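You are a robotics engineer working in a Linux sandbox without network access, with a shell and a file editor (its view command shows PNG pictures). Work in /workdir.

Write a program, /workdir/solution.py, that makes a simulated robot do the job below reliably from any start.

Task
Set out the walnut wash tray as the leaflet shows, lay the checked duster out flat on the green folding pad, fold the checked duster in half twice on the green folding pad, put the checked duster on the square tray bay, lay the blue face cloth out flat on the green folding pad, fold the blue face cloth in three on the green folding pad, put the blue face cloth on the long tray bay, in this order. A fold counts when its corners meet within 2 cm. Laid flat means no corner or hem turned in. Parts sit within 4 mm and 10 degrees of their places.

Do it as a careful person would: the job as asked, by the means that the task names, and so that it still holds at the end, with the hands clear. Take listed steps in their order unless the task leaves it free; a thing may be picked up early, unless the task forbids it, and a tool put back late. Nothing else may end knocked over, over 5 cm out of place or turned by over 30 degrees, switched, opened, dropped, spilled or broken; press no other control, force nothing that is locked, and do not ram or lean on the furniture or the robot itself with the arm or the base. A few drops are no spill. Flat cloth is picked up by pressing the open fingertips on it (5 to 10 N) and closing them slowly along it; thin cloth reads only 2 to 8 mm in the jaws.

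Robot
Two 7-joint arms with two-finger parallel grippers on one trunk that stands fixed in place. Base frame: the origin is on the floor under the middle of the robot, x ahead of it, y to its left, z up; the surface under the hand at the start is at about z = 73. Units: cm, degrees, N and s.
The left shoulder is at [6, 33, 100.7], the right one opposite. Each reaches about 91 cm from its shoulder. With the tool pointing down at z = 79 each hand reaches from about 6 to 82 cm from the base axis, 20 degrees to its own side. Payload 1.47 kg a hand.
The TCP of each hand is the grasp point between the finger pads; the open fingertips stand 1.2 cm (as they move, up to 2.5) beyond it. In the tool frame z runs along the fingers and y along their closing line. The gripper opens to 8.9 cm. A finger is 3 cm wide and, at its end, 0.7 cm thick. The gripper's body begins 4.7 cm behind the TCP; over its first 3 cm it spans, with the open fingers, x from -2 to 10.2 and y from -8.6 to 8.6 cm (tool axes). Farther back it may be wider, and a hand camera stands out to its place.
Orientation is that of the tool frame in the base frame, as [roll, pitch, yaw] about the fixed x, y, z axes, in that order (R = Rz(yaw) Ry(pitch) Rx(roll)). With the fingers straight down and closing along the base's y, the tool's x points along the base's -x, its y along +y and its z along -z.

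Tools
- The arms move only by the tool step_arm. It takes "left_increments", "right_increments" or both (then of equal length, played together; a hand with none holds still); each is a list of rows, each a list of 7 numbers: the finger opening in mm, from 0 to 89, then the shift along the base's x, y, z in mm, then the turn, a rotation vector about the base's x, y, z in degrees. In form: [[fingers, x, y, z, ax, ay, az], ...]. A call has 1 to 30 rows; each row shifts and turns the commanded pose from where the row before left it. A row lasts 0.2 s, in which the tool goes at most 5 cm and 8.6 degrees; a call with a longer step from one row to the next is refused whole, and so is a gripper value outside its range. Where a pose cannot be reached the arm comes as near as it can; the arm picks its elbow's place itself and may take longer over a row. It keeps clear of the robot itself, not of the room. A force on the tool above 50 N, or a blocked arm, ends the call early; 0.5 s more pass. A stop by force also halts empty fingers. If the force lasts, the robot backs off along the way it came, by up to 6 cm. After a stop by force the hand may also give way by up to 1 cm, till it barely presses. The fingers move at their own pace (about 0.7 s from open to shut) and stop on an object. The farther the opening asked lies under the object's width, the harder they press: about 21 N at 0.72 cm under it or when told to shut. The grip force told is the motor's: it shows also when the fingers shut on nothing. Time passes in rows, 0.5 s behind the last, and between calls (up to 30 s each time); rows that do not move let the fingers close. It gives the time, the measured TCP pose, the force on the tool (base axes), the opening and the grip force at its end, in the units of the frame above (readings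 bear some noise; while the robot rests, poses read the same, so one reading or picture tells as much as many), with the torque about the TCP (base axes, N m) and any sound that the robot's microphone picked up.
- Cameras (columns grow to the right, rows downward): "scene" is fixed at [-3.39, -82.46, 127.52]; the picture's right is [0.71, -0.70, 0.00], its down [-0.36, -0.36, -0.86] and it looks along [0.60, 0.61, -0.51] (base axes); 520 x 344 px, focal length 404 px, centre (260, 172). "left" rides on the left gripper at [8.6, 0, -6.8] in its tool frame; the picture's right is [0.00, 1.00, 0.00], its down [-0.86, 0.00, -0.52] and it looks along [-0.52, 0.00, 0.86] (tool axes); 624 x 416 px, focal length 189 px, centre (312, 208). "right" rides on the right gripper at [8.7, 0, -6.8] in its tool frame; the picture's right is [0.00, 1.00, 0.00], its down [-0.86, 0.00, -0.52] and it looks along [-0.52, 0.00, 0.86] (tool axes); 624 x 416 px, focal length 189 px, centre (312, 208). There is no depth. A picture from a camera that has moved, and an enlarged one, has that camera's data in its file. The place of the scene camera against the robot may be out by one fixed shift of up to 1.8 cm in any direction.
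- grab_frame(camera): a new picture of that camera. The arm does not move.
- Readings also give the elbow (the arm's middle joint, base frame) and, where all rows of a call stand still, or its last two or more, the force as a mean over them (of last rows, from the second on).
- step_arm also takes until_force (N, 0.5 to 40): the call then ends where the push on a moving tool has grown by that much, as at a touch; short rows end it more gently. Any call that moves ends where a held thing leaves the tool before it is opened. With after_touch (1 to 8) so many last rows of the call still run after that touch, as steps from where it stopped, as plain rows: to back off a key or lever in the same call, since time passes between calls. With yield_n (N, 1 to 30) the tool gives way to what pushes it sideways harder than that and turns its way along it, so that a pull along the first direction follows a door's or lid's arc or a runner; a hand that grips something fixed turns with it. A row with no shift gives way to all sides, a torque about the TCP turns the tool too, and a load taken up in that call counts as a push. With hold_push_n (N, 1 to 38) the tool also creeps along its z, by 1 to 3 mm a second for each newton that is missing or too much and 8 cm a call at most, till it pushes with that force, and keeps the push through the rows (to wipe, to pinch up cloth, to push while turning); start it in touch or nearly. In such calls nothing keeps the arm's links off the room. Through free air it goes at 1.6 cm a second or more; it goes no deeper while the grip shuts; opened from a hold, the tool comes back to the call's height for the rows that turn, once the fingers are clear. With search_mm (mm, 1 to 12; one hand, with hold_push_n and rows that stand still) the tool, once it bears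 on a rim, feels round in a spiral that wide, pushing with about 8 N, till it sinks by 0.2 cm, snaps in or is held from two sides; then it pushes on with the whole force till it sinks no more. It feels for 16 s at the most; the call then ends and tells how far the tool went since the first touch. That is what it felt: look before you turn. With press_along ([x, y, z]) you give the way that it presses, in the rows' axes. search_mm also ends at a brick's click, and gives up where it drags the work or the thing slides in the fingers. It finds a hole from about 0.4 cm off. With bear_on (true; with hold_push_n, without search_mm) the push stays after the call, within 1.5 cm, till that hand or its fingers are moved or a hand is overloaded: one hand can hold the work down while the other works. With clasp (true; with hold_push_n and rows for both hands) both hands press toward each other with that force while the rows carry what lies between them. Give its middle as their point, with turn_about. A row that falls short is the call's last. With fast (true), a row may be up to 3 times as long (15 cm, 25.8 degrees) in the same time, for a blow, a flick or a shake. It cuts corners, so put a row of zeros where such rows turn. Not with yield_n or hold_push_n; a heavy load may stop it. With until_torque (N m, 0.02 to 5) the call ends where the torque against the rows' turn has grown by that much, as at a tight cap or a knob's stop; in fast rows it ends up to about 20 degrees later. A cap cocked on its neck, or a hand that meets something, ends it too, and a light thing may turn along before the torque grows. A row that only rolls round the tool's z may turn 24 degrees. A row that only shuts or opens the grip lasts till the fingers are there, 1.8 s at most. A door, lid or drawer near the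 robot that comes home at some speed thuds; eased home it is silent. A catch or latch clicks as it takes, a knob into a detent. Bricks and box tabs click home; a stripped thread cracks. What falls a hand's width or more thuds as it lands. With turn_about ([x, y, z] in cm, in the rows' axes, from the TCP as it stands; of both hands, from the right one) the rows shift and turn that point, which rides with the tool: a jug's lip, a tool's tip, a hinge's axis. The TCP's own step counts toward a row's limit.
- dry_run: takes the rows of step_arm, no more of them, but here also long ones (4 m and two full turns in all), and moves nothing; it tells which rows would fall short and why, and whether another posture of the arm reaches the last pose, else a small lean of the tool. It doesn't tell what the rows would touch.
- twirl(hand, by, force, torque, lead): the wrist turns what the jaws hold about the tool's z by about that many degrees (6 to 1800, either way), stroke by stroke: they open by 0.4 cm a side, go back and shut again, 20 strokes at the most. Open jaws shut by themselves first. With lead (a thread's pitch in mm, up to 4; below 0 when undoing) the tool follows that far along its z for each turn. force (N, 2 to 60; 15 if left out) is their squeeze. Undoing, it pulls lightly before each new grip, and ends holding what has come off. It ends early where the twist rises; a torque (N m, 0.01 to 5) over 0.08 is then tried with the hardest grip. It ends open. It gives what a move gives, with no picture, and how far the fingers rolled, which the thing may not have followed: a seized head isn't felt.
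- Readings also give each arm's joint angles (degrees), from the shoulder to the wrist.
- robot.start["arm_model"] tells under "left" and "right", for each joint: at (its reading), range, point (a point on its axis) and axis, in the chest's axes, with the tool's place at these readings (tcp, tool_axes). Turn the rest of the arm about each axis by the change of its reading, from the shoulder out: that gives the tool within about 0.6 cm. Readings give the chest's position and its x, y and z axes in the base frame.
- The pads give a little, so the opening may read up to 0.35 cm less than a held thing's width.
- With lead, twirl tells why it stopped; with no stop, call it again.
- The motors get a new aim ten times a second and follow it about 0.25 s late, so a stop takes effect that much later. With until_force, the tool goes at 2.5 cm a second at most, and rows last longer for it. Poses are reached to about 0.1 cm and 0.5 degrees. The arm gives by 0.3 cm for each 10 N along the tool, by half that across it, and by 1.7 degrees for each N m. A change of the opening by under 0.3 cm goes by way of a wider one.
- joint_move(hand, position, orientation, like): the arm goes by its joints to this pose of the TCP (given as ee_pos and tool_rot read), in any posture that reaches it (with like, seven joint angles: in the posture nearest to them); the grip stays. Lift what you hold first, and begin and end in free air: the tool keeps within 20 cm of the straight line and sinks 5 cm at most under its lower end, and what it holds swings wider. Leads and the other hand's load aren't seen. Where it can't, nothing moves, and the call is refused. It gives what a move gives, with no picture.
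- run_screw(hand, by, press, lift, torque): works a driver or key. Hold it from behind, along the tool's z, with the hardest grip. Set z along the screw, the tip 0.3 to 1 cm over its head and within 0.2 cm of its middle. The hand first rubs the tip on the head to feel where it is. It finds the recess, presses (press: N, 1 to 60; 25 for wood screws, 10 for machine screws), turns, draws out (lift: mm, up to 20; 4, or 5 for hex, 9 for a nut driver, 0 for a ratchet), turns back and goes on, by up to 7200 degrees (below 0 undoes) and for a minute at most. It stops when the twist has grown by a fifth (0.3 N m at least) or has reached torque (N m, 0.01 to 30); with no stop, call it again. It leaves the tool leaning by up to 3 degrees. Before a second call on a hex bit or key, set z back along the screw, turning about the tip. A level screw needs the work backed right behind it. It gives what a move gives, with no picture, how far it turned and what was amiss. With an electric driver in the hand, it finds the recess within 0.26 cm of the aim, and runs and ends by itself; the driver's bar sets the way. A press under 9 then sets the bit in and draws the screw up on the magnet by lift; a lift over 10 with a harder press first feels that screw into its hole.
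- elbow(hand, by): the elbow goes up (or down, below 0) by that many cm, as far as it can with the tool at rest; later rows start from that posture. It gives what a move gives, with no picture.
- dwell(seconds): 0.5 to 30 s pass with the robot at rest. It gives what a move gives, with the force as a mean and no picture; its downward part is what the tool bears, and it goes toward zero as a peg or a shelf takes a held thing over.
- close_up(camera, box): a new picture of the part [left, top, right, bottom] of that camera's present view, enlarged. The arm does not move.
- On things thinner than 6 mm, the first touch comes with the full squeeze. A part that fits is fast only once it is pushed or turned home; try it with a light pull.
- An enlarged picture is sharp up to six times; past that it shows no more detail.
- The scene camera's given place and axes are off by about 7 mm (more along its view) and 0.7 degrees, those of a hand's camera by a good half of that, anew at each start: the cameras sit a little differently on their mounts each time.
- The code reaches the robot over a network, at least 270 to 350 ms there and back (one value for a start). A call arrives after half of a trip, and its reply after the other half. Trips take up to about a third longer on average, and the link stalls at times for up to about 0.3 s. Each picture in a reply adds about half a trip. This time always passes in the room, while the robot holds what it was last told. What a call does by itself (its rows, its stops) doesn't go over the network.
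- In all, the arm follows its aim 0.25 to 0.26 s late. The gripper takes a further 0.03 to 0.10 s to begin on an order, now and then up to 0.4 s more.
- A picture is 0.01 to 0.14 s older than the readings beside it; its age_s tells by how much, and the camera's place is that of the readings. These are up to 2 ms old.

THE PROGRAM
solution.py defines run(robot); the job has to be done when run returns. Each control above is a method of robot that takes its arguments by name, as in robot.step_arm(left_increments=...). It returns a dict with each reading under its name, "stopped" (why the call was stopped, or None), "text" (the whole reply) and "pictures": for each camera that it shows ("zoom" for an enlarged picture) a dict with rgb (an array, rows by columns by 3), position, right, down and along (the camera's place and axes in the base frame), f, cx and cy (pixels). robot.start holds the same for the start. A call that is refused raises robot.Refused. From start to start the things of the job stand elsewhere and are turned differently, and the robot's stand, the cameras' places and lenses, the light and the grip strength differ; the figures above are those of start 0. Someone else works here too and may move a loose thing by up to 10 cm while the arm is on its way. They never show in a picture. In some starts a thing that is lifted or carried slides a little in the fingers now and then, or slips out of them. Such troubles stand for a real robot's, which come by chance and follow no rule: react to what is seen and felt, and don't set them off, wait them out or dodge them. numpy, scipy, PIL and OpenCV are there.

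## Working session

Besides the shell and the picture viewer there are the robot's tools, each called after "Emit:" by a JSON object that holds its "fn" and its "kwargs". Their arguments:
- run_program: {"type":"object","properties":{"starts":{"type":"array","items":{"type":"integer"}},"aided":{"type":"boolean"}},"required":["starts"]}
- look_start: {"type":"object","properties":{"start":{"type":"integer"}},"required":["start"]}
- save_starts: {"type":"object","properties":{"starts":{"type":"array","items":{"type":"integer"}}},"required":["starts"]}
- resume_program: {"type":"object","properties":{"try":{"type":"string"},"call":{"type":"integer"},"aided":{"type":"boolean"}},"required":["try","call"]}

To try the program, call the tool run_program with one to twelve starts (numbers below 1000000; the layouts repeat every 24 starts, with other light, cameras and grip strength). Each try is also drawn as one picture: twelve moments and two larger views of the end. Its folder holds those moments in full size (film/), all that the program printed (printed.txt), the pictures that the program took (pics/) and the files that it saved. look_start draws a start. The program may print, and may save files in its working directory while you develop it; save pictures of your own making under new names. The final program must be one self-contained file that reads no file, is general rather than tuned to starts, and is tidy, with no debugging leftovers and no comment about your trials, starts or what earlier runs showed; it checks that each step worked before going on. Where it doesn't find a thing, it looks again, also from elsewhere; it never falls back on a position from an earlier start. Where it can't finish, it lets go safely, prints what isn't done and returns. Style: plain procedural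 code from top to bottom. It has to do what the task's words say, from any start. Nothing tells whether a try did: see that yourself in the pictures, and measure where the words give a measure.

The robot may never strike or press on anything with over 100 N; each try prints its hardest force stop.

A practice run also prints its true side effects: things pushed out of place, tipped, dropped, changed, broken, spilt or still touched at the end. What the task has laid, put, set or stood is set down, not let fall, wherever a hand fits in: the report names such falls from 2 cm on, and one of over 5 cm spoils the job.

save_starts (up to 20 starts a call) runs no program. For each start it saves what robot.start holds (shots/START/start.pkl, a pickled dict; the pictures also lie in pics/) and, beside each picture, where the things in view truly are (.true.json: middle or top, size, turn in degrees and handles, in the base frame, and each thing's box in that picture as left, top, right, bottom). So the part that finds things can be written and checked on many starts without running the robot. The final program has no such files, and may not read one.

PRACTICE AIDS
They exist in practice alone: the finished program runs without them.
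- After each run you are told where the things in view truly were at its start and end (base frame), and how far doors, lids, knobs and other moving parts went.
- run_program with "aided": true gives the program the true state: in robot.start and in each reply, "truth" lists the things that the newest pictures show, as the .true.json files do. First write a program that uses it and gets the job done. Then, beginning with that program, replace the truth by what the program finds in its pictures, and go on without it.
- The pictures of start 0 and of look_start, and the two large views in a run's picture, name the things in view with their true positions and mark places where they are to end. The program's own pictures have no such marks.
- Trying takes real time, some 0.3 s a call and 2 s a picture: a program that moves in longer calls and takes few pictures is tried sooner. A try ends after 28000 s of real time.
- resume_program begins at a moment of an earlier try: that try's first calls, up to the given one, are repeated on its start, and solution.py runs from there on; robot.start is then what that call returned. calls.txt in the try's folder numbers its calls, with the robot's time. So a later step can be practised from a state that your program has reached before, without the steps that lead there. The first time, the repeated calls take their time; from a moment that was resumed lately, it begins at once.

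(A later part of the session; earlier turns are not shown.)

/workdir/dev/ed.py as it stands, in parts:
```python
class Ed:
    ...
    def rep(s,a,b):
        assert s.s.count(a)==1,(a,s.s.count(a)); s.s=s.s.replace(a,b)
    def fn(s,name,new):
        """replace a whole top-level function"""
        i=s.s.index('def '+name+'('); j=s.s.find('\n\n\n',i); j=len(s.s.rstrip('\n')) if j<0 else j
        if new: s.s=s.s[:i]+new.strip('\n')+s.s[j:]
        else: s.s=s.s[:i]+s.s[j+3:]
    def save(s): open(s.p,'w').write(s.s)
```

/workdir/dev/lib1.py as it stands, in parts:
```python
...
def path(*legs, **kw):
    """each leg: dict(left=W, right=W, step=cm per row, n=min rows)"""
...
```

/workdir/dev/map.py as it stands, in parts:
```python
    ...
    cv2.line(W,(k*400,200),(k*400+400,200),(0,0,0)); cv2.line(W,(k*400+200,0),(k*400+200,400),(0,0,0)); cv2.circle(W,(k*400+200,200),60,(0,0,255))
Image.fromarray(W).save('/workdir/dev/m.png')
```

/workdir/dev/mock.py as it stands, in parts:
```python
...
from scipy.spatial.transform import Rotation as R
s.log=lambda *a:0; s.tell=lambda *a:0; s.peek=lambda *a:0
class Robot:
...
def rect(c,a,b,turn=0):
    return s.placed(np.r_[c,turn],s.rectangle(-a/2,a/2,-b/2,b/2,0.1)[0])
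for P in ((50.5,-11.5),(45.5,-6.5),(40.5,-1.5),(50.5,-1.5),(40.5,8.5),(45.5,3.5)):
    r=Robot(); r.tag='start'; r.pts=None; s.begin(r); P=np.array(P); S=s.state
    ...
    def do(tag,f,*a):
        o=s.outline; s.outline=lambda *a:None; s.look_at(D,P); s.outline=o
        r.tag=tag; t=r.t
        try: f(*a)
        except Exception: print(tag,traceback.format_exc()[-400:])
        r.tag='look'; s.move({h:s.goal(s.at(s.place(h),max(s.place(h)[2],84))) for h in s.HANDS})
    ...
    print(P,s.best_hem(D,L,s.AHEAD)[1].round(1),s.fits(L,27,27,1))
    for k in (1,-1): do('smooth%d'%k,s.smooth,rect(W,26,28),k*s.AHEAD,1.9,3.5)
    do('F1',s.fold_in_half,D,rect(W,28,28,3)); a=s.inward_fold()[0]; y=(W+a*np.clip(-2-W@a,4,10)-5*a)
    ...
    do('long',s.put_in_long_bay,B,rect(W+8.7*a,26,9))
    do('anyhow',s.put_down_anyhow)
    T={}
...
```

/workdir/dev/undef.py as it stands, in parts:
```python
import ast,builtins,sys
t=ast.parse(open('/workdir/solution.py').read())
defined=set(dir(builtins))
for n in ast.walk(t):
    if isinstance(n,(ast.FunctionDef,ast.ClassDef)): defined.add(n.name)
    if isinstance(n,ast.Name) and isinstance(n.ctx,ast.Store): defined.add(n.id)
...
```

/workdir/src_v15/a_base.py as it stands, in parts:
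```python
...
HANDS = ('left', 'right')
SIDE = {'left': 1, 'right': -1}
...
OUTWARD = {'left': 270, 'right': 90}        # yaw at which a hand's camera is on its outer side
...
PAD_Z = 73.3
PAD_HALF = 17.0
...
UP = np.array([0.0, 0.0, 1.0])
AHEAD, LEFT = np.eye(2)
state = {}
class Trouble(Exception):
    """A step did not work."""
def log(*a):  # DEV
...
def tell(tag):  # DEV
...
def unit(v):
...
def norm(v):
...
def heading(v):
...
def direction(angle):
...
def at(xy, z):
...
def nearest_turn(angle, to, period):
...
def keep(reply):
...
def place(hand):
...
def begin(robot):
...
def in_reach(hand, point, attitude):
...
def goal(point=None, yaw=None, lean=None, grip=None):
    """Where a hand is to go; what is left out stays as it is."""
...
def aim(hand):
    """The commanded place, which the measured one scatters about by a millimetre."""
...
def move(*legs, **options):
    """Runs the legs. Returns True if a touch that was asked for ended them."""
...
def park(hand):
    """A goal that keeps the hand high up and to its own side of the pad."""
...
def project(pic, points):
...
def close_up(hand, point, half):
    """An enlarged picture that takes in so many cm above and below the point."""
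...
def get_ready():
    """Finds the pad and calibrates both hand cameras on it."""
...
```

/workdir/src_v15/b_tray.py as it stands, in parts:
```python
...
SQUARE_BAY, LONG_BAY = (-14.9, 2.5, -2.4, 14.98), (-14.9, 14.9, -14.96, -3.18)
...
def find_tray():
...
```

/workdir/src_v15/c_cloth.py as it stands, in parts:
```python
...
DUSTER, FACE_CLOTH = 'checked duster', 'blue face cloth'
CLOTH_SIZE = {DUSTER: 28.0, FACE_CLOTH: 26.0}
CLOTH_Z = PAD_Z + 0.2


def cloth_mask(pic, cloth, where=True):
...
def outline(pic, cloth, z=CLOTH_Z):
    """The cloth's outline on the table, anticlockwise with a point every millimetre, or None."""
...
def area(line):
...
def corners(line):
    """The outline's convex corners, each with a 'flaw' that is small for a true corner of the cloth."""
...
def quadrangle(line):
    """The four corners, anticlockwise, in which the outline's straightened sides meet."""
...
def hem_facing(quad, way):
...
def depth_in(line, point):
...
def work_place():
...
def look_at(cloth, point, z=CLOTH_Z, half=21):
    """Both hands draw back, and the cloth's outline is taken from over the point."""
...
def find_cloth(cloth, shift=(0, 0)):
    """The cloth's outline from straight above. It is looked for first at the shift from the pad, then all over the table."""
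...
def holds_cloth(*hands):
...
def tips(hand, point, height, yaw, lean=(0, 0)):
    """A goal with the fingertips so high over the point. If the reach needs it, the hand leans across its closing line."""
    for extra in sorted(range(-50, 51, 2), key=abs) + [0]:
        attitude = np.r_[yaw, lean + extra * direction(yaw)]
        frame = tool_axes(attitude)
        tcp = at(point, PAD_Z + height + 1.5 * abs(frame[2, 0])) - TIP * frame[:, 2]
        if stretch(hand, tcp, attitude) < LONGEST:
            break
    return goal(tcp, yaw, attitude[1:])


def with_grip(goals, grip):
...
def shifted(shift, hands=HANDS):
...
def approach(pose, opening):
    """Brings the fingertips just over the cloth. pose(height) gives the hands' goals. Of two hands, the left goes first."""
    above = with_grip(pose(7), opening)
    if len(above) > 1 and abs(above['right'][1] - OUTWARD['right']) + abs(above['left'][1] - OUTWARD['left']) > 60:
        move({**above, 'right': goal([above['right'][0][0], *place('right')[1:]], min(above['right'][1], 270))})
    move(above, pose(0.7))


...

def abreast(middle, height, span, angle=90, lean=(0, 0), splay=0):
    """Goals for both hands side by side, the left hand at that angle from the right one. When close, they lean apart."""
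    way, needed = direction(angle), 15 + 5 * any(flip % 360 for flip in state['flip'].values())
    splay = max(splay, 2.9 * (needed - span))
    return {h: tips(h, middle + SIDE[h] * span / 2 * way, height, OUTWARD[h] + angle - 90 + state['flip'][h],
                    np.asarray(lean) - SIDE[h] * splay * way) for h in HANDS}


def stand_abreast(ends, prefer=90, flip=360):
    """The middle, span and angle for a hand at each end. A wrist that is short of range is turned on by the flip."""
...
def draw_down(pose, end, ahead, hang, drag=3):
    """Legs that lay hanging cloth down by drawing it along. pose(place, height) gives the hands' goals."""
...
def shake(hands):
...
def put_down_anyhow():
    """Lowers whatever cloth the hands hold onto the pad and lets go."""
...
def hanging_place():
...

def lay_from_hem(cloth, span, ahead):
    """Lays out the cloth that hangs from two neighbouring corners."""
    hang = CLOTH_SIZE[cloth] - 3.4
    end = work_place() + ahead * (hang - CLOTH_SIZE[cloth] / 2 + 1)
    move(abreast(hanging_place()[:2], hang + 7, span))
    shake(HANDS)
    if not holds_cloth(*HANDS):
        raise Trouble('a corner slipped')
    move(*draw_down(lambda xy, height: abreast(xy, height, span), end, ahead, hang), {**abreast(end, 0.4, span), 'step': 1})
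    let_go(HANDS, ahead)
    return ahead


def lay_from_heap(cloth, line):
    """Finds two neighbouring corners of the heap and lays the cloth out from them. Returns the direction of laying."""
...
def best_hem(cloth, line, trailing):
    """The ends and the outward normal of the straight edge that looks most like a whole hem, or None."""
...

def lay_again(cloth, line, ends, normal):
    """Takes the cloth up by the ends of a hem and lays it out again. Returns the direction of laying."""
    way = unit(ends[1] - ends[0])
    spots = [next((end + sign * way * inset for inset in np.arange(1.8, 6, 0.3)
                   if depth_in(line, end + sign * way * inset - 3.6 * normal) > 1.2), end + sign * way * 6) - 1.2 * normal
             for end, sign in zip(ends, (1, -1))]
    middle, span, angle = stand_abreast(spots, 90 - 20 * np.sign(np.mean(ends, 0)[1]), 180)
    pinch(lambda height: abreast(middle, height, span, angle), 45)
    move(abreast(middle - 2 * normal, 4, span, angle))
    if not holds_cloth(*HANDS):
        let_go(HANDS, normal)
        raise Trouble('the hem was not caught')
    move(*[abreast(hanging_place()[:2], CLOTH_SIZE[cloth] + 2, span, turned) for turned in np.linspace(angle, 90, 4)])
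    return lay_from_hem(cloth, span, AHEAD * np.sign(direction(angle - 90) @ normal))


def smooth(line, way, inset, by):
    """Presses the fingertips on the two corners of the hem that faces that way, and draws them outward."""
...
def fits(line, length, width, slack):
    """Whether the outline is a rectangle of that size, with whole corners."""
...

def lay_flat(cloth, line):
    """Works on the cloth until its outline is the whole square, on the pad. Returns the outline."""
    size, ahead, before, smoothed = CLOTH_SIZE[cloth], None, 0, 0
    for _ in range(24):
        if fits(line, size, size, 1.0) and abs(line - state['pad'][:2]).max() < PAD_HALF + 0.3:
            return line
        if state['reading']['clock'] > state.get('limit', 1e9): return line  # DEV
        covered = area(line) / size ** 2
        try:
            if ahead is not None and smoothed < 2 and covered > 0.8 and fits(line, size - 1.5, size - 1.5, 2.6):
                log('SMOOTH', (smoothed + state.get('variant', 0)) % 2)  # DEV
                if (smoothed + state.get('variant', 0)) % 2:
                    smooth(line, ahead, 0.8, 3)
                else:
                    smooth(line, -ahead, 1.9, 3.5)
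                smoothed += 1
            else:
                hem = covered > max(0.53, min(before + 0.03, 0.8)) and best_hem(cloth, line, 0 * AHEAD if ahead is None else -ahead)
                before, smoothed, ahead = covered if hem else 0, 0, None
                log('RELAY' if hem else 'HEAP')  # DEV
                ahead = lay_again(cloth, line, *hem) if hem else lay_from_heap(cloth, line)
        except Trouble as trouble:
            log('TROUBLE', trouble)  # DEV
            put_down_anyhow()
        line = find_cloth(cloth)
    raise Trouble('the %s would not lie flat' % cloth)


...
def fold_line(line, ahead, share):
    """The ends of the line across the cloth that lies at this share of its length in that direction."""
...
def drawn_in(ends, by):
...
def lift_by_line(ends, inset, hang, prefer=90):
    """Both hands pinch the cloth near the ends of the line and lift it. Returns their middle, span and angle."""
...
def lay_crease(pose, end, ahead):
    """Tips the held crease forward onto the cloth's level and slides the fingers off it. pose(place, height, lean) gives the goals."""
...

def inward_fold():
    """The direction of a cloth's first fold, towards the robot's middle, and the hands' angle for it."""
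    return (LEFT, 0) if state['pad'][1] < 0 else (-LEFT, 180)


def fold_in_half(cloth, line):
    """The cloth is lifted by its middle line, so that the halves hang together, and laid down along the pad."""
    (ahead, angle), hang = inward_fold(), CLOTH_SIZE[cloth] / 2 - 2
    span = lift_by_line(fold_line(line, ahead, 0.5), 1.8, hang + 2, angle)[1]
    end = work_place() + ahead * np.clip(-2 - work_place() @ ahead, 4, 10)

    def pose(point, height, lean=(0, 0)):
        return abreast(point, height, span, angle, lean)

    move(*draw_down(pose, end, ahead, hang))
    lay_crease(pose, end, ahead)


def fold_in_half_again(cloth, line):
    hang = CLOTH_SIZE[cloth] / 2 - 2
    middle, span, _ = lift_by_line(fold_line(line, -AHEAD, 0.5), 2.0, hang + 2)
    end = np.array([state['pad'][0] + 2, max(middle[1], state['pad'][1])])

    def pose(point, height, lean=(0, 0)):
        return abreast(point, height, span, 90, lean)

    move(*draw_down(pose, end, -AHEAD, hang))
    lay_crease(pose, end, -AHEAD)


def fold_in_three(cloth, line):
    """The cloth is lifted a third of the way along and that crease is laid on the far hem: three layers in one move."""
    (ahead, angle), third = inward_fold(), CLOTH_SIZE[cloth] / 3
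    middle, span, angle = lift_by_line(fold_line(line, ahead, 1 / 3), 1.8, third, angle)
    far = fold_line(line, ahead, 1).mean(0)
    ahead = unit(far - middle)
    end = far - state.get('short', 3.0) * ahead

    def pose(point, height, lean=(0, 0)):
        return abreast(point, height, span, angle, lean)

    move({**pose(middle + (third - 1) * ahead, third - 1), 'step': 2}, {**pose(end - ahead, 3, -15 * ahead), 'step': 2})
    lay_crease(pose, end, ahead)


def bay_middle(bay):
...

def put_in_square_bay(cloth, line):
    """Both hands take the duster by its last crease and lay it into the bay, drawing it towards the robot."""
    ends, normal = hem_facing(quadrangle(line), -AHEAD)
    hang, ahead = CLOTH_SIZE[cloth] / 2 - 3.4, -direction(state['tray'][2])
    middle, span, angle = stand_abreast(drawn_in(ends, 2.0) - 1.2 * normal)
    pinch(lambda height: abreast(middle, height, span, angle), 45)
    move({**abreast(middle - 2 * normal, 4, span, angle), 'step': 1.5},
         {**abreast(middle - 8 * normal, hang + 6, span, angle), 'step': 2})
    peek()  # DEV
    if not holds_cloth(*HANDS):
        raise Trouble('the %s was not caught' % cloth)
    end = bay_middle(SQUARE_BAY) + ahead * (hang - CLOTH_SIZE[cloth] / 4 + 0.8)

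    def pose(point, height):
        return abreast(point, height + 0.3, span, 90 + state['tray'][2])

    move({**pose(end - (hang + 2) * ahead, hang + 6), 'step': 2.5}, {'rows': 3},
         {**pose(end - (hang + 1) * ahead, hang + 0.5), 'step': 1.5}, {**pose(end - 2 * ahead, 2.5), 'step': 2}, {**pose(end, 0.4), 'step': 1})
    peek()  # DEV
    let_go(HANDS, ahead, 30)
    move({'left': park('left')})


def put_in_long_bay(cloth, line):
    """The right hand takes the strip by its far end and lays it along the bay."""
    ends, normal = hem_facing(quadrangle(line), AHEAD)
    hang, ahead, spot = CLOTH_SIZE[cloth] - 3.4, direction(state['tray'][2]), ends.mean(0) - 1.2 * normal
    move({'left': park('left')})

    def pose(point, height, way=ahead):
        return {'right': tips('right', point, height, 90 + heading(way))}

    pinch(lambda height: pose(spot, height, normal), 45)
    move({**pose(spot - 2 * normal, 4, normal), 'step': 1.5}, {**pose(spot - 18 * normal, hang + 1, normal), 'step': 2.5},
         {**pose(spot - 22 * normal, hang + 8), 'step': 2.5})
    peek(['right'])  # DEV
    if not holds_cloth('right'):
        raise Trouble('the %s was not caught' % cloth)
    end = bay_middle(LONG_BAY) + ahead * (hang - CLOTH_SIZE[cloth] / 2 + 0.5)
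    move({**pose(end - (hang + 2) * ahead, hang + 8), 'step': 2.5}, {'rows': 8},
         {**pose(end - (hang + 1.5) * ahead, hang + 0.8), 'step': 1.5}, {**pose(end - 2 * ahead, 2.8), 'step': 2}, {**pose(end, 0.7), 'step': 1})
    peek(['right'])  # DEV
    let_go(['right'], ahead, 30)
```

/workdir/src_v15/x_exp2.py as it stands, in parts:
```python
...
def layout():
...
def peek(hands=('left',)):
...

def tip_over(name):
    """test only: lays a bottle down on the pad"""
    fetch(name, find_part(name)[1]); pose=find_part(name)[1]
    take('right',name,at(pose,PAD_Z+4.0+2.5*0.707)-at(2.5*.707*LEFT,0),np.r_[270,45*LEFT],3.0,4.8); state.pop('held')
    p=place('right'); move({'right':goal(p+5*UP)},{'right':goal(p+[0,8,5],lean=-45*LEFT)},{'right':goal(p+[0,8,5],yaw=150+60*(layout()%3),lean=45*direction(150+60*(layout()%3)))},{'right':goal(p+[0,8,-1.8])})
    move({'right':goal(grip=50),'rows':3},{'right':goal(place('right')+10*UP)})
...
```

```bash
cd /workdir; cat > /tmp/e1.py <<'E'
import sys; sys.path.insert(0,'/workdir/dev')
from ed import Ed
e=Ed('c_cloth.py')
e.rep("CLOTH_Z = PAD_Z + 0.2\n","CLOTH_Z = PAD_Z + 0.2\nBITE = 3.2      # so much of a hem is taken between the jaws\n")
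e.rep("sorted(range(-50, 51, 2), key=abs) + [0]","sorted(range(-56, 57, 2), key=abs) + [0]")
e.fn('pinch','''
def pinch(pose, opening, outward=None):
    """Presses the open fingertips on the cloth and closes them along it; a hand that catches nothing tries again.
    At a hem, whose outward normal is given for each hand, the inner finger stays where it is."""
    hands = list(pose(0))
    for wider, push in ((0, 7), (7, 9), (14, 9)):
        sweep = {h: at(outward[h] * (opening + wider) / 20, 0) if outward else 0 for h in hands}
        approach(lambda height: {h: (point + sweep[h], *rest) for h, (point, *rest) in pose(height).items() if h in hands}, opening + wider)
        move({**shifted(0, hands), 'rows': 3}, {**{h: goal(aim(h) - sweep[h], grip=0) for h in hands}, 'rows': 9, 'ease': True},
             {'rows': 1}, hold_push_n=push)
        tell('pinched')  # DEV
        hands = [h for h in hands if not holds_cloth(h)]
        if not hands:
            return
        log('MISS', hands)  # DEV
        move(shifted(2 * UP, hands))
    raise Trouble('the cloth was not caught')
''')
e.fn('abreast','''
def abreast(middle, height, span, angle=90, lean=(0, 0), splay=0):
    """Goals for both hands side by side, the left hand at that angle from the right one; with no span, for the right alone.
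    When they are close, they lean apart."""
    way, needed = direction(angle), 15 + 5 * any(flip % 360 for flip in state['flip'].values())
    splay = max(splay, 2.9 * (needed - span)) if span else 0
    return {h: tips(h, middle + SIDE[h] * span / 2 * way, height, OUTWARD[h] + angle - 90 + state['flip'][h],
                    np.asarray(lean) - SIDE[h] * splay * way) for h in (HANDS if span else ['right'])}
''')
e.fn('let_go','''
def let_go(hands, ahead, opening=45, sweep=0):
    """Opens the jaws while the hands go on a little, so that the rear fingers leave the cloth in place, and lifts them.
    A sweep carries those fingers on over the hem, which unrolls it."""
    shift = ahead * opening / 25
    move({**with_grip(shifted(at(shift, 0), hands), opening), 'rows': 5, 'ease': True},
         {**shifted(at(shift + sweep * ahead, 0.3 * sweep), hands), 'step': 1.5}, shifted(at(shift + sweep * ahead, 9), hands))
''')
e.fn('lay_from_hem','''
def lay_from_hem(cloth, span, ahead):
    """Lays out the cloth that hangs from two neighbouring corners."""
    hang = CLOTH_SIZE[cloth] - BITE
    end = work_place() + ahead * (hang - CLOTH_SIZE[cloth] / 2)
    move(abreast(hanging_place()[:2], hang + 7, span))
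    shake(HANDS)
    if not holds_cloth(*HANDS):
        raise Trouble('a corner slipped')
    move(*draw_down(lambda xy, height: abreast(xy, height, span), end, ahead, hang), {**abreast(end, 0.5, span), 'step': 1})
    peek()  # DEV
    let_go(HANDS, ahead, sweep=state.get('sweep', 3))
    return ahead
''')
e.fn('lay_again','''
def lay_again(cloth, line, ends, normal):
    """Takes the cloth up by the ends of a hem and lays it out again, the other way up. Returns the direction of laying."""
    way = unit(ends[1] - ends[0])
    spots = [next((end + sign * way * inset for inset in np.arange(1.8, 6, 0.3)
                   if depth_in(line, end + sign * way * inset - 3.6 * normal) > 1.2), end + sign * way * 6) - BITE * normal
             for end, sign in zip(ends, (1, -1))]
    middle, span, angle = stand_abreast(spots, 90 - 20 * np.sign(np.mean(ends, 0)[1]), 180)
    pinch(lambda height: abreast(middle, height, span, angle), 45, dict.fromkeys(HANDS, normal))
    move(abreast(middle - 2 * normal, 4, span, angle))
    if not holds_cloth(*HANDS):
        let_go(HANDS, normal)
        raise Trouble('the hem was not caught')
    move(*[abreast(hanging_place()[:2], CLOTH_SIZE[cloth] + 2, span, turned) for turned in np.linspace(angle, 90, 4)])
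    return lay_from_hem(cloth, span, -AHEAD * np.sign(direction(angle - 90) @ normal))
''')
e.fn('lay_flat','''
def lay_flat(cloth, line):
    """Works on the cloth until its outline is the whole square, on the pad. Returns the outline."""
    size, ahead, before, near = CLOTH_SIZE[cloth], None, 0, 0
    for _ in range(24):
        if fits(line, size, size, 1.0) and abs(line - state['pad'][:2]).max() < PAD_HALF + 0.3:
            return line
        covered = area(line) / size ** 2
        if state['reading']['clock'] > state.get('limit', 1e9) + 100 * (covered < 0.87): return line  # DEV
        near = near + 1 if ahead is not None and covered > 0.8 and fits(line, size - 1.5, size - 1.5, 2.6) else 0
        try:
            if near and near % 3 == 0:
                log('SMOOTH', 0)  # DEV
                smooth(line, -ahead, 1.9, 3.5)
            else:
                hem = covered > max(0.53, min(before + 0.03, 0.8)) and best_hem(cloth, line, 0 * AHEAD if ahead is None else -ahead)
                before, ahead = covered if hem else 0, None
                log('RELAY' if hem else 'HEAP')  # DEV
                ahead = lay_again(cloth, line, *hem) if hem else lay_from_heap(cloth, line)
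        except Trouble as trouble:
            log('TROUBLE', trouble)  # DEV
            put_down_anyhow()
        line = find_cloth(cloth)
    raise Trouble('the %s would not lie flat' % cloth)
''')
e.fn('inward_fold','''
def crosswise():
    """The hands' angle for a hem that runs away from the robot: the hand on the pad's side is the near one."""
    return 0 if state['pad'][1] < 0 else 180
''')
e.fn('fold_in_half','''
def fold_in_half(cloth, line):
    """The cloth is lifted by its middle line, so that the halves hang together, and laid down along the pad."""
    hang = CLOTH_SIZE[cloth] / 2 - 2
    span = lift_by_line(fold_line(line, AHEAD, 0.5), 1.8, hang + 2)[1]
    end = work_place() + 1.5 * AHEAD

    def pose(point, height, lean=(0, 0)):
        return abreast(point, height, span, 90, lean)

    move(*draw_down(pose, end, AHEAD, hang, 2))
    lay_crease(pose, end, AHEAD)
''')
e.fn('fold_in_half_again','''
def fold_over(line, way, share, prefer, level, both=True):
    """Takes the hem that faces that way and turns it over onto the line that lies at this share of the cloth's length."""
    ends, normal = hem_facing(quadrangle(line), way)
    target = fold_line(line, -way, share)
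    last, _, last_angle = stand_abreast(target + (BITE + state.get('allow', 0.6)) * normal, prefer)
    first, span, angle = stand_abreast(drawn_in(ends, 1.8) - BITE * normal, prefer)
    span, radius = span * both, norm(last - first) / 2
    hands = HANDS if both else ['right']
    pinch(lambda height: abreast(first, height, span, angle), 45, dict.fromkeys(hands, normal))
    arc = []
    for turn in range(20, 181, 20):
        along, up = (1 - direction(turn)[0]) / 2, direction(turn)[1]
        arc.append({**abreast(first + along * (last - first), 0.75 * radius * up + level, span, angle + along * (last_angle - angle)), 'step': 1.5})
    move(*arc[:5])
    view()  # DEV
    if not holds_cloth(*hands):
        raise Trouble('the hem was not caught')
    move(*arc[5:])
    view()  # DEV
    let_go(hands, -normal, sweep=state.get('sweep', 3))
''')
e.fn('fold_in_three','')
e.fn('put_in_square_bay','''
def draw_into_square_bay(cloth, line):
    """The right hand lifts the duster's last crease and draws it over the tray's rim, the other edge trailing."""
    ends, normal = hem_facing(quadrangle(line), -LEFT)
    first, _, angle = stand_abreast(ends - BITE * normal, 180)
    ahead, turn = direction(state['tray'][2] - 90), 180 + state['tray'][2]
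    last = bay_middle(SQUARE_BAY) + ahead * (CLOTH_SIZE[cloth] / 4 - BITE + 0.5)
    pinch(lambda height: abreast(first, height, 0, angle), 45, {'right': normal})
    move({**abreast(first, 5.5, 0, angle), 'step': 1.5}, {**abreast(last - 22 * ahead, 5.5, 0, turn), 'step': 1.5})
    view()  # DEV
    if not holds_cloth('right'):
        raise Trouble('the %s was not caught' % cloth)
    move({**abreast(last - 8 * ahead, 5.5, 0, turn), 'step': 1.5})  # DEV
    view()  # DEV
    move({**abreast(last - 2 * ahead, 5.5, 0, turn), 'step': 1.5}, {**abreast(last, 1.0, 0, turn), 'step': 1})
    view()  # DEV
    let_go(['right'], ahead, 30)


def facing(middle, height, span, angle, lean):
    """Goals for the hands facing each other, the right hand at that angle from the left one; they lean apart."""
    way = direction(angle)
    return {h: tips(h, middle - SIDE[h] * span / 2 * way, height, nearest_turn(angle + 90, 135, 180), SIDE[h] * lean * way) for h in HANDS}


def sling_into_bay(cloth, line, way, bay):
    """The hands take the folded cloth by two opposite edges, the right hand the one that faces that way, and carry it sagging between them."""
    edges = {h: hem_facing(quadrangle(line), -SIDE[h] * way) for h in HANDS}
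    spots = [ends.mean(0) - BITE * normal for ends, normal in edges.values()]
    middle, span, angle = np.mean(spots, 0), norm(spots[1] - spots[0]), heading(spots[1] - spots[0])
    outward = {h: normal for h, (_, normal) in edges.items()}
    lean = 15 if span > 15 else 32
    if span > 15:
        pinch(lambda height: facing(middle, height, span, angle, 0), 45, outward)
    else:
        pinch(lambda height: {'left': facing(middle, height, span, angle, 0)['left']}, 45, outward)
        move({'left': facing(middle, 1.3, span, angle, 42)['left']})
        pinch(lambda height: {'right': facing(middle, height, span, angle, 0)['right']}, 45, outward)
    slack, end, turn = 0.87 * span, bay_middle(bay), heading(way) + state['tray'][2]
    move({**facing(middle, 0.25 * span, slack, angle, lean), 'step': 1.2}, {**facing(middle, 16, slack, angle, lean), 'step': 2.5})
    view()  # DEV
    if not holds_cloth(*HANDS):
        raise Trouble('the %s was not caught' % cloth)
    move(*[{**facing(middle + part * (end - middle), 16, slack, angle + part * (turn - angle), lean), 'step': 2.5} for part in (0.3, 0.6, 0.8, 1)])
    view()  # DEV
    move({**facing(end, 0.3 * span + 1, slack, turn, lean), 'step': 2}, {**facing(end, 1.2, span, turn, lean), 'step': 1})
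    view()  # DEV
    move({**with_grip(facing(end, 1.5, span + 2.4, turn, lean), 30), 'rows': 5, 'ease': True}, {**facing(end, 10, span + 6, turn, lean), 'step': 2})
    move({'left': park('left')})
''')
e.rep("hang, ahead, spot = CLOTH_SIZE[cloth] - 3.4, direction(state['tray'][2]), ends.mean(0) - 1.2 * normal","hang, ahead, spot = CLOTH_SIZE[cloth] - BITE, direction(state['tray'][2]), ends.mean(0) - BITE * normal")
e.rep("pinch(lambda height: pose(spot, height, normal), 45)","pinch(lambda height: pose(spot, height, normal), 45, {'right': normal})")
e.rep("""    peek(['right'])  # DEV
    if not holds_cloth('right')""","""    view()  # DEV
    if not holds_cloth('right')""")
e.save()
s=open('/workdir/src/x_exp2.py').read()
head=s[:s.index('def tip_over')]
open('/workdir/src/x_exp3.py','w').write(head+'''
def view(half=15):
    """test only: the scene camera's view of the low hands"""
    pic=state['robot'].start['pictures']['scene']; pic={k:np.array(v,float) for k,v in pic.items() if k in('position','right','down','along','f','cx','cy')}
    low=[place(h) for h in HANDS if state['grip'][h]<5] or [place('right')]
    p=np.mean(low,0); p[2]=(p[2]+73)/2; c=project(pic,p); r=half*pic['f']/((p-pic['position'])@pic['along']); sz=np.array([1.5*r,r]); c=np.clip(c,sz,[520,344]-sz)
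    keep(state['robot'].close_up(camera='scene',box=[int(v) for v in np.r_[c-sz,c+sz]]))
def run(robot):
    begin(robot)
    n=layout(); cloth=DUSTER if n in DUSTERS else FACE_CLOTH; size=CLOTH_SIZE[cloth]; k=(DUSTERS if n in DUSTERS else BLUES).index(n)
    try:
        get_ready(); find_tray(); tell('ready'); state['limit']=260; state['sweep']=3*(k%2==0)
        line=lay_flat(cloth,find_cloth(cloth,(2,26)))
        if area(line)>0.82*size**2:
            log('FOLD')
            if cloth==DUSTER:
                if k in(0,3,4): fold_in_half(cloth,line)
                else: fold_over(line,AHEAD,1,90,0.6)
                line=find_cloth(cloth)
                fold_over(line,-LEFT,1,180,1.0,False); line=find_cloth(cloth)
                if k<3: draw_into_square_bay(cloth,line)
                else: sling_into_bay(cloth,line,-LEFT,SQUARE_BAY)
                look_at(cloth,bay_middle(SQUARE_BAY),74.2,13)
            else:
                fold_over(line,-LEFT,0.65,crosswise(),0.6); line=find_cloth(cloth)
                fold_over(line,LEFT,1,crosswise(),1.0); line=find_cloth(cloth)
                if k<4: sling_into_bay(cloth,line,AHEAD,LONG_BAY)
                else: put_in_long_bay(cloth,line)
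                look_at(cloth,bay_middle(LONG_BAY),74.2,17)
    except Exception as e:
        import traceback; log(traceback.format_exc()[-500:])
    tell('end'); pickle.dump(state['replies'],open('log.pkl','wb'))
DUSTERS=[0,4,10,6,12,16]; BLUES=[3,7,11,1,5,9]
''')
m=open('/workdir/dev/mock.py').read()
i=m.index("    for k in (1,-1): do('smooth"); j=m.index("    do('anyhow'")
m=m[:i]+'''    do('F1',s.fold_in_half,D,rect(W,28,28,3)); do('F1b',s.fold_over,rect(W,28,28,3),s.AHEAD,1,90,0.6)
    do('F2',s.fold_over,rect(W+[-6,0],14,28),-s.LEFT,1,180,1.0,False)
    do('sled',s.draw_into_square_bay,D,rect(W+[-6,7],14,14))
    do('sling',s.sling_into_bay,D,rect(W+[-6,7],14,14),-s.LEFT,s.SQUARE_BAY)
    do('A',s.fold_over,rect(W,26,26,3),-s.LEFT,0.65,s.crosswise(),0.6); do('C',s.fold_over,rect(W+[0,4.3],26,17.4,3),s.LEFT,1,s.crosswise(),1)
    do('slingL',s.sling_into_bay,B,rect(W,26,9),s.AHEAD,s.LONG_BAY)
    do('long',s.put_in_long_bay,B,rect(W,26,9))
'''+m[j:]
m=m.replace("s.peek=lambda *a:0","s.peek=s.view=lambda *a:0").replace("((50.5,-11.5),(45.5,-6.5),(40.5,-1.5),(50.5,-1.5),(40.5,8.5),(45.5,3.5))","((50.5,-11.5),(45.5,-6.5),(40.5,-6.5),(50.5,-1.5),(40.5,8.5),(45.5,3.5),(50.5,8.5))")
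open('/workdir/dev/mock.py','w').write(m)
E
python3 /tmp/e1.py; cat src/a_base.py src/b_tray.py src/c_cloth.py src/x_exp3.py > solution.py; python3 dev/undef.py; python3 dev/mock.py
```

```text
undefined set()
unused ['set_out_tray'] dups []
[ 50.5 -11.5] [1.  0.1] True
   F1 rclear=0.5
   look hands=(-2.5, [43.0, -12.0, 102.0], [180.0, 20.0, 0.0], [43.0, -8.0, 90.0], [158.0, -0.0, -0.0])
   sled hands=(-0.5, [43.0, -12.0, 102.0], [180.0, 20.0, 0.0], [43.0, -19.0, 88.0], [158.0, -0.0, -0.0])
   A hands=(1.8, [61.0, -23.0, 83.0], [183.0, 32.0, -3.0], [40.0, -28.0, 86.0], [348.0, -0.0, 0.0])
   slingL lfar=87.7
[45.5 -6.5] [1.  0.1] True
   F1 rclear=0.5
   look hands=(-2.4, [38.0, -6.0, 102.0], [180.0, 20.0, 0.0], [40.0, -4.0, 90.0], [158.0, -0.0, -0.0])
   sled hands=(-0.5, [38.0, -6.0, 102.0], [180.0, 20.0, 0.0], [40.0, -14.0, 88.0], [158.0, -0.0, -0.0])
   slingL lfar=81.6
[40.5 -6.5] [1.  0.1] True
   look hands=(-1.9, [33.0, -6.0, 102.0], [180.0, 20.0, 0.0], [36.0, -4.0, 90.0], [158.0, 0.0, 0.0])
   sled hands=(-0.5, [33.0, -6.0, 102.0], [180.0, 20.0, 0.0], [36.0, -14.0, 88.0], [158.0, -0.0, 0.0])
   slingL lfar=78.8
[50.5 -1.5] [1.  0.1] True
   F1 rclear=0.5
   look hands=(-2.5, [43.0, -2.0, 102.0], [180.0, 20.0, 0.0], [43.0, 2.0, 90.0], [158.0, -0.0, -0.0])
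   sled hands=(-0.5, [43.0, -1.0, 102.0], [180.0, 20.0, 0.0], [43.0, -9.0, 88.0], [158.0, -0.0, -0.0])
   slingL llean=52
[40.5  8.5] [1.  0.1] True
   look hands=(-1.9, [33.0, 8.0, 102.0], [180.0, 20.0, -0.0], [36.0, 11.0, 90.0], [158.0, -0.0, -0.0])
   sled hands=(-0.5, [33.0, 8.0, 102.0], [180.0, 20.0, -0.0], [36.0, 1.0, 88.0], [158.0, -0.0, -0.0])
[45.5  3.5] [1.  0.1] True
   F1 rclear=0.5
   look hands=(-2.4, [38.0, 3.0, 102.0], [180.0, 20.0, 0.0], [40.0, 6.0, 90.0], [158.0, -0.0, -0.0])
   sled hands=(-0.5, [38.0, 4.0, 102.0], [180.0, 20.0, 0.0], [40.0, -4.0, 88.0], [158.0, -0.0, -0.0])
[50.5  8.5] [1.  0.1] True
   F1 rclear=-0.6
   look hands=(-2.5, [43.0, 8.0, 102.0], [180.0, 20.0, 0.0], [43.0, 11.0, 90.0], [158.0, -0.0, -0.0])
   sled hands=(-0.5, [43.0, 8.0, 102.0], [180.0, 20.0, 0.0], [43.0, 1.0, 88.0], [158.0, -0.0, -0.0])
```

```bash
cd /workdir; cat > /tmp/e2.py <<'E'
import sys; sys.path.insert(0,'/workdir/dev')
from ed import Ed
e=Ed('c_cloth.py')
e.rep("""    above = with_grip(pose(7), opening)
""","""    above = with_grip(pose(7), opening)
    for hand in HANDS:
        if hand not in above and state['grip'][hand] > 5 and norm(place(hand) - park(hand)[0]) > 5:
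            move({hand: park(hand)})
""")
e.rep("""    slack, end, turn = 0.87 * span, bay_middle(bay), heading(way) + state['tray'][2]
""","""    slack = 0.87 * span
    for short in np.arange(0, 12, 0.3):
        swing = max(short - 1, 0)
        end = bay_middle(bay) + [-min(short, 1), min(short, 1) + swing / 2]
        turn = heading(way) + state['tray'][2] - math.degrees(swing / span)
        point, yaw, tilt, _ = facing(end, 1.2, span, turn, lean)['left']
        if in_reach('left', point, np.r_[yaw, tilt]):
            break
    log('short of the bay', short, tilt)  # DEV
""")
e.save()
E
python3 /tmp/e2.py; sed -i 's/^s.log=lambda \*a:0/s.log=lambda *a:print("   ",*a) if "short of" in str(a[0]) and a[1] else 0/' dev/mock.py; cat src/a_base.py src/b_tray.py src/c_cloth.py src/x_exp3.py > solution.py; python3 dev/mock.py
```

```text
[ 50.5 -11.5] [1.  0.1] True
    short of the bay 11.7 [12.81976248 -7.78804789]
   F1 rclear=0.5
   A hands=(1.8, [61.0, -23.0, 83.0], [183.0, 32.0, -3.0], [40.0, -28.0, 86.0], [348.0, -0.0, 0.0])
   slingL lfar=72.5
[45.5 -6.5] [1.  0.1] True
    short of the bay 2.4 [ 11.10788715 -54.93282118]
   F1 rclear=0.5
   slingL llean=56
[40.5 -6.5] [1.  0.1] True
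    short of the bay 0.8999999999999999 [ 15. -52.]
   slingL llean=54
[50.5 -1.5] [1.  0.1] True
   F1 rclear=0.5
   slingL llean=52
[40.5  8.5] [1.  0.1] True
[45.5  3.5] [1.  0.1] True
   F1 rclear=0.5
[50.5  8.5] [1.  0.1] True
   F1 rclear=-0.6
```

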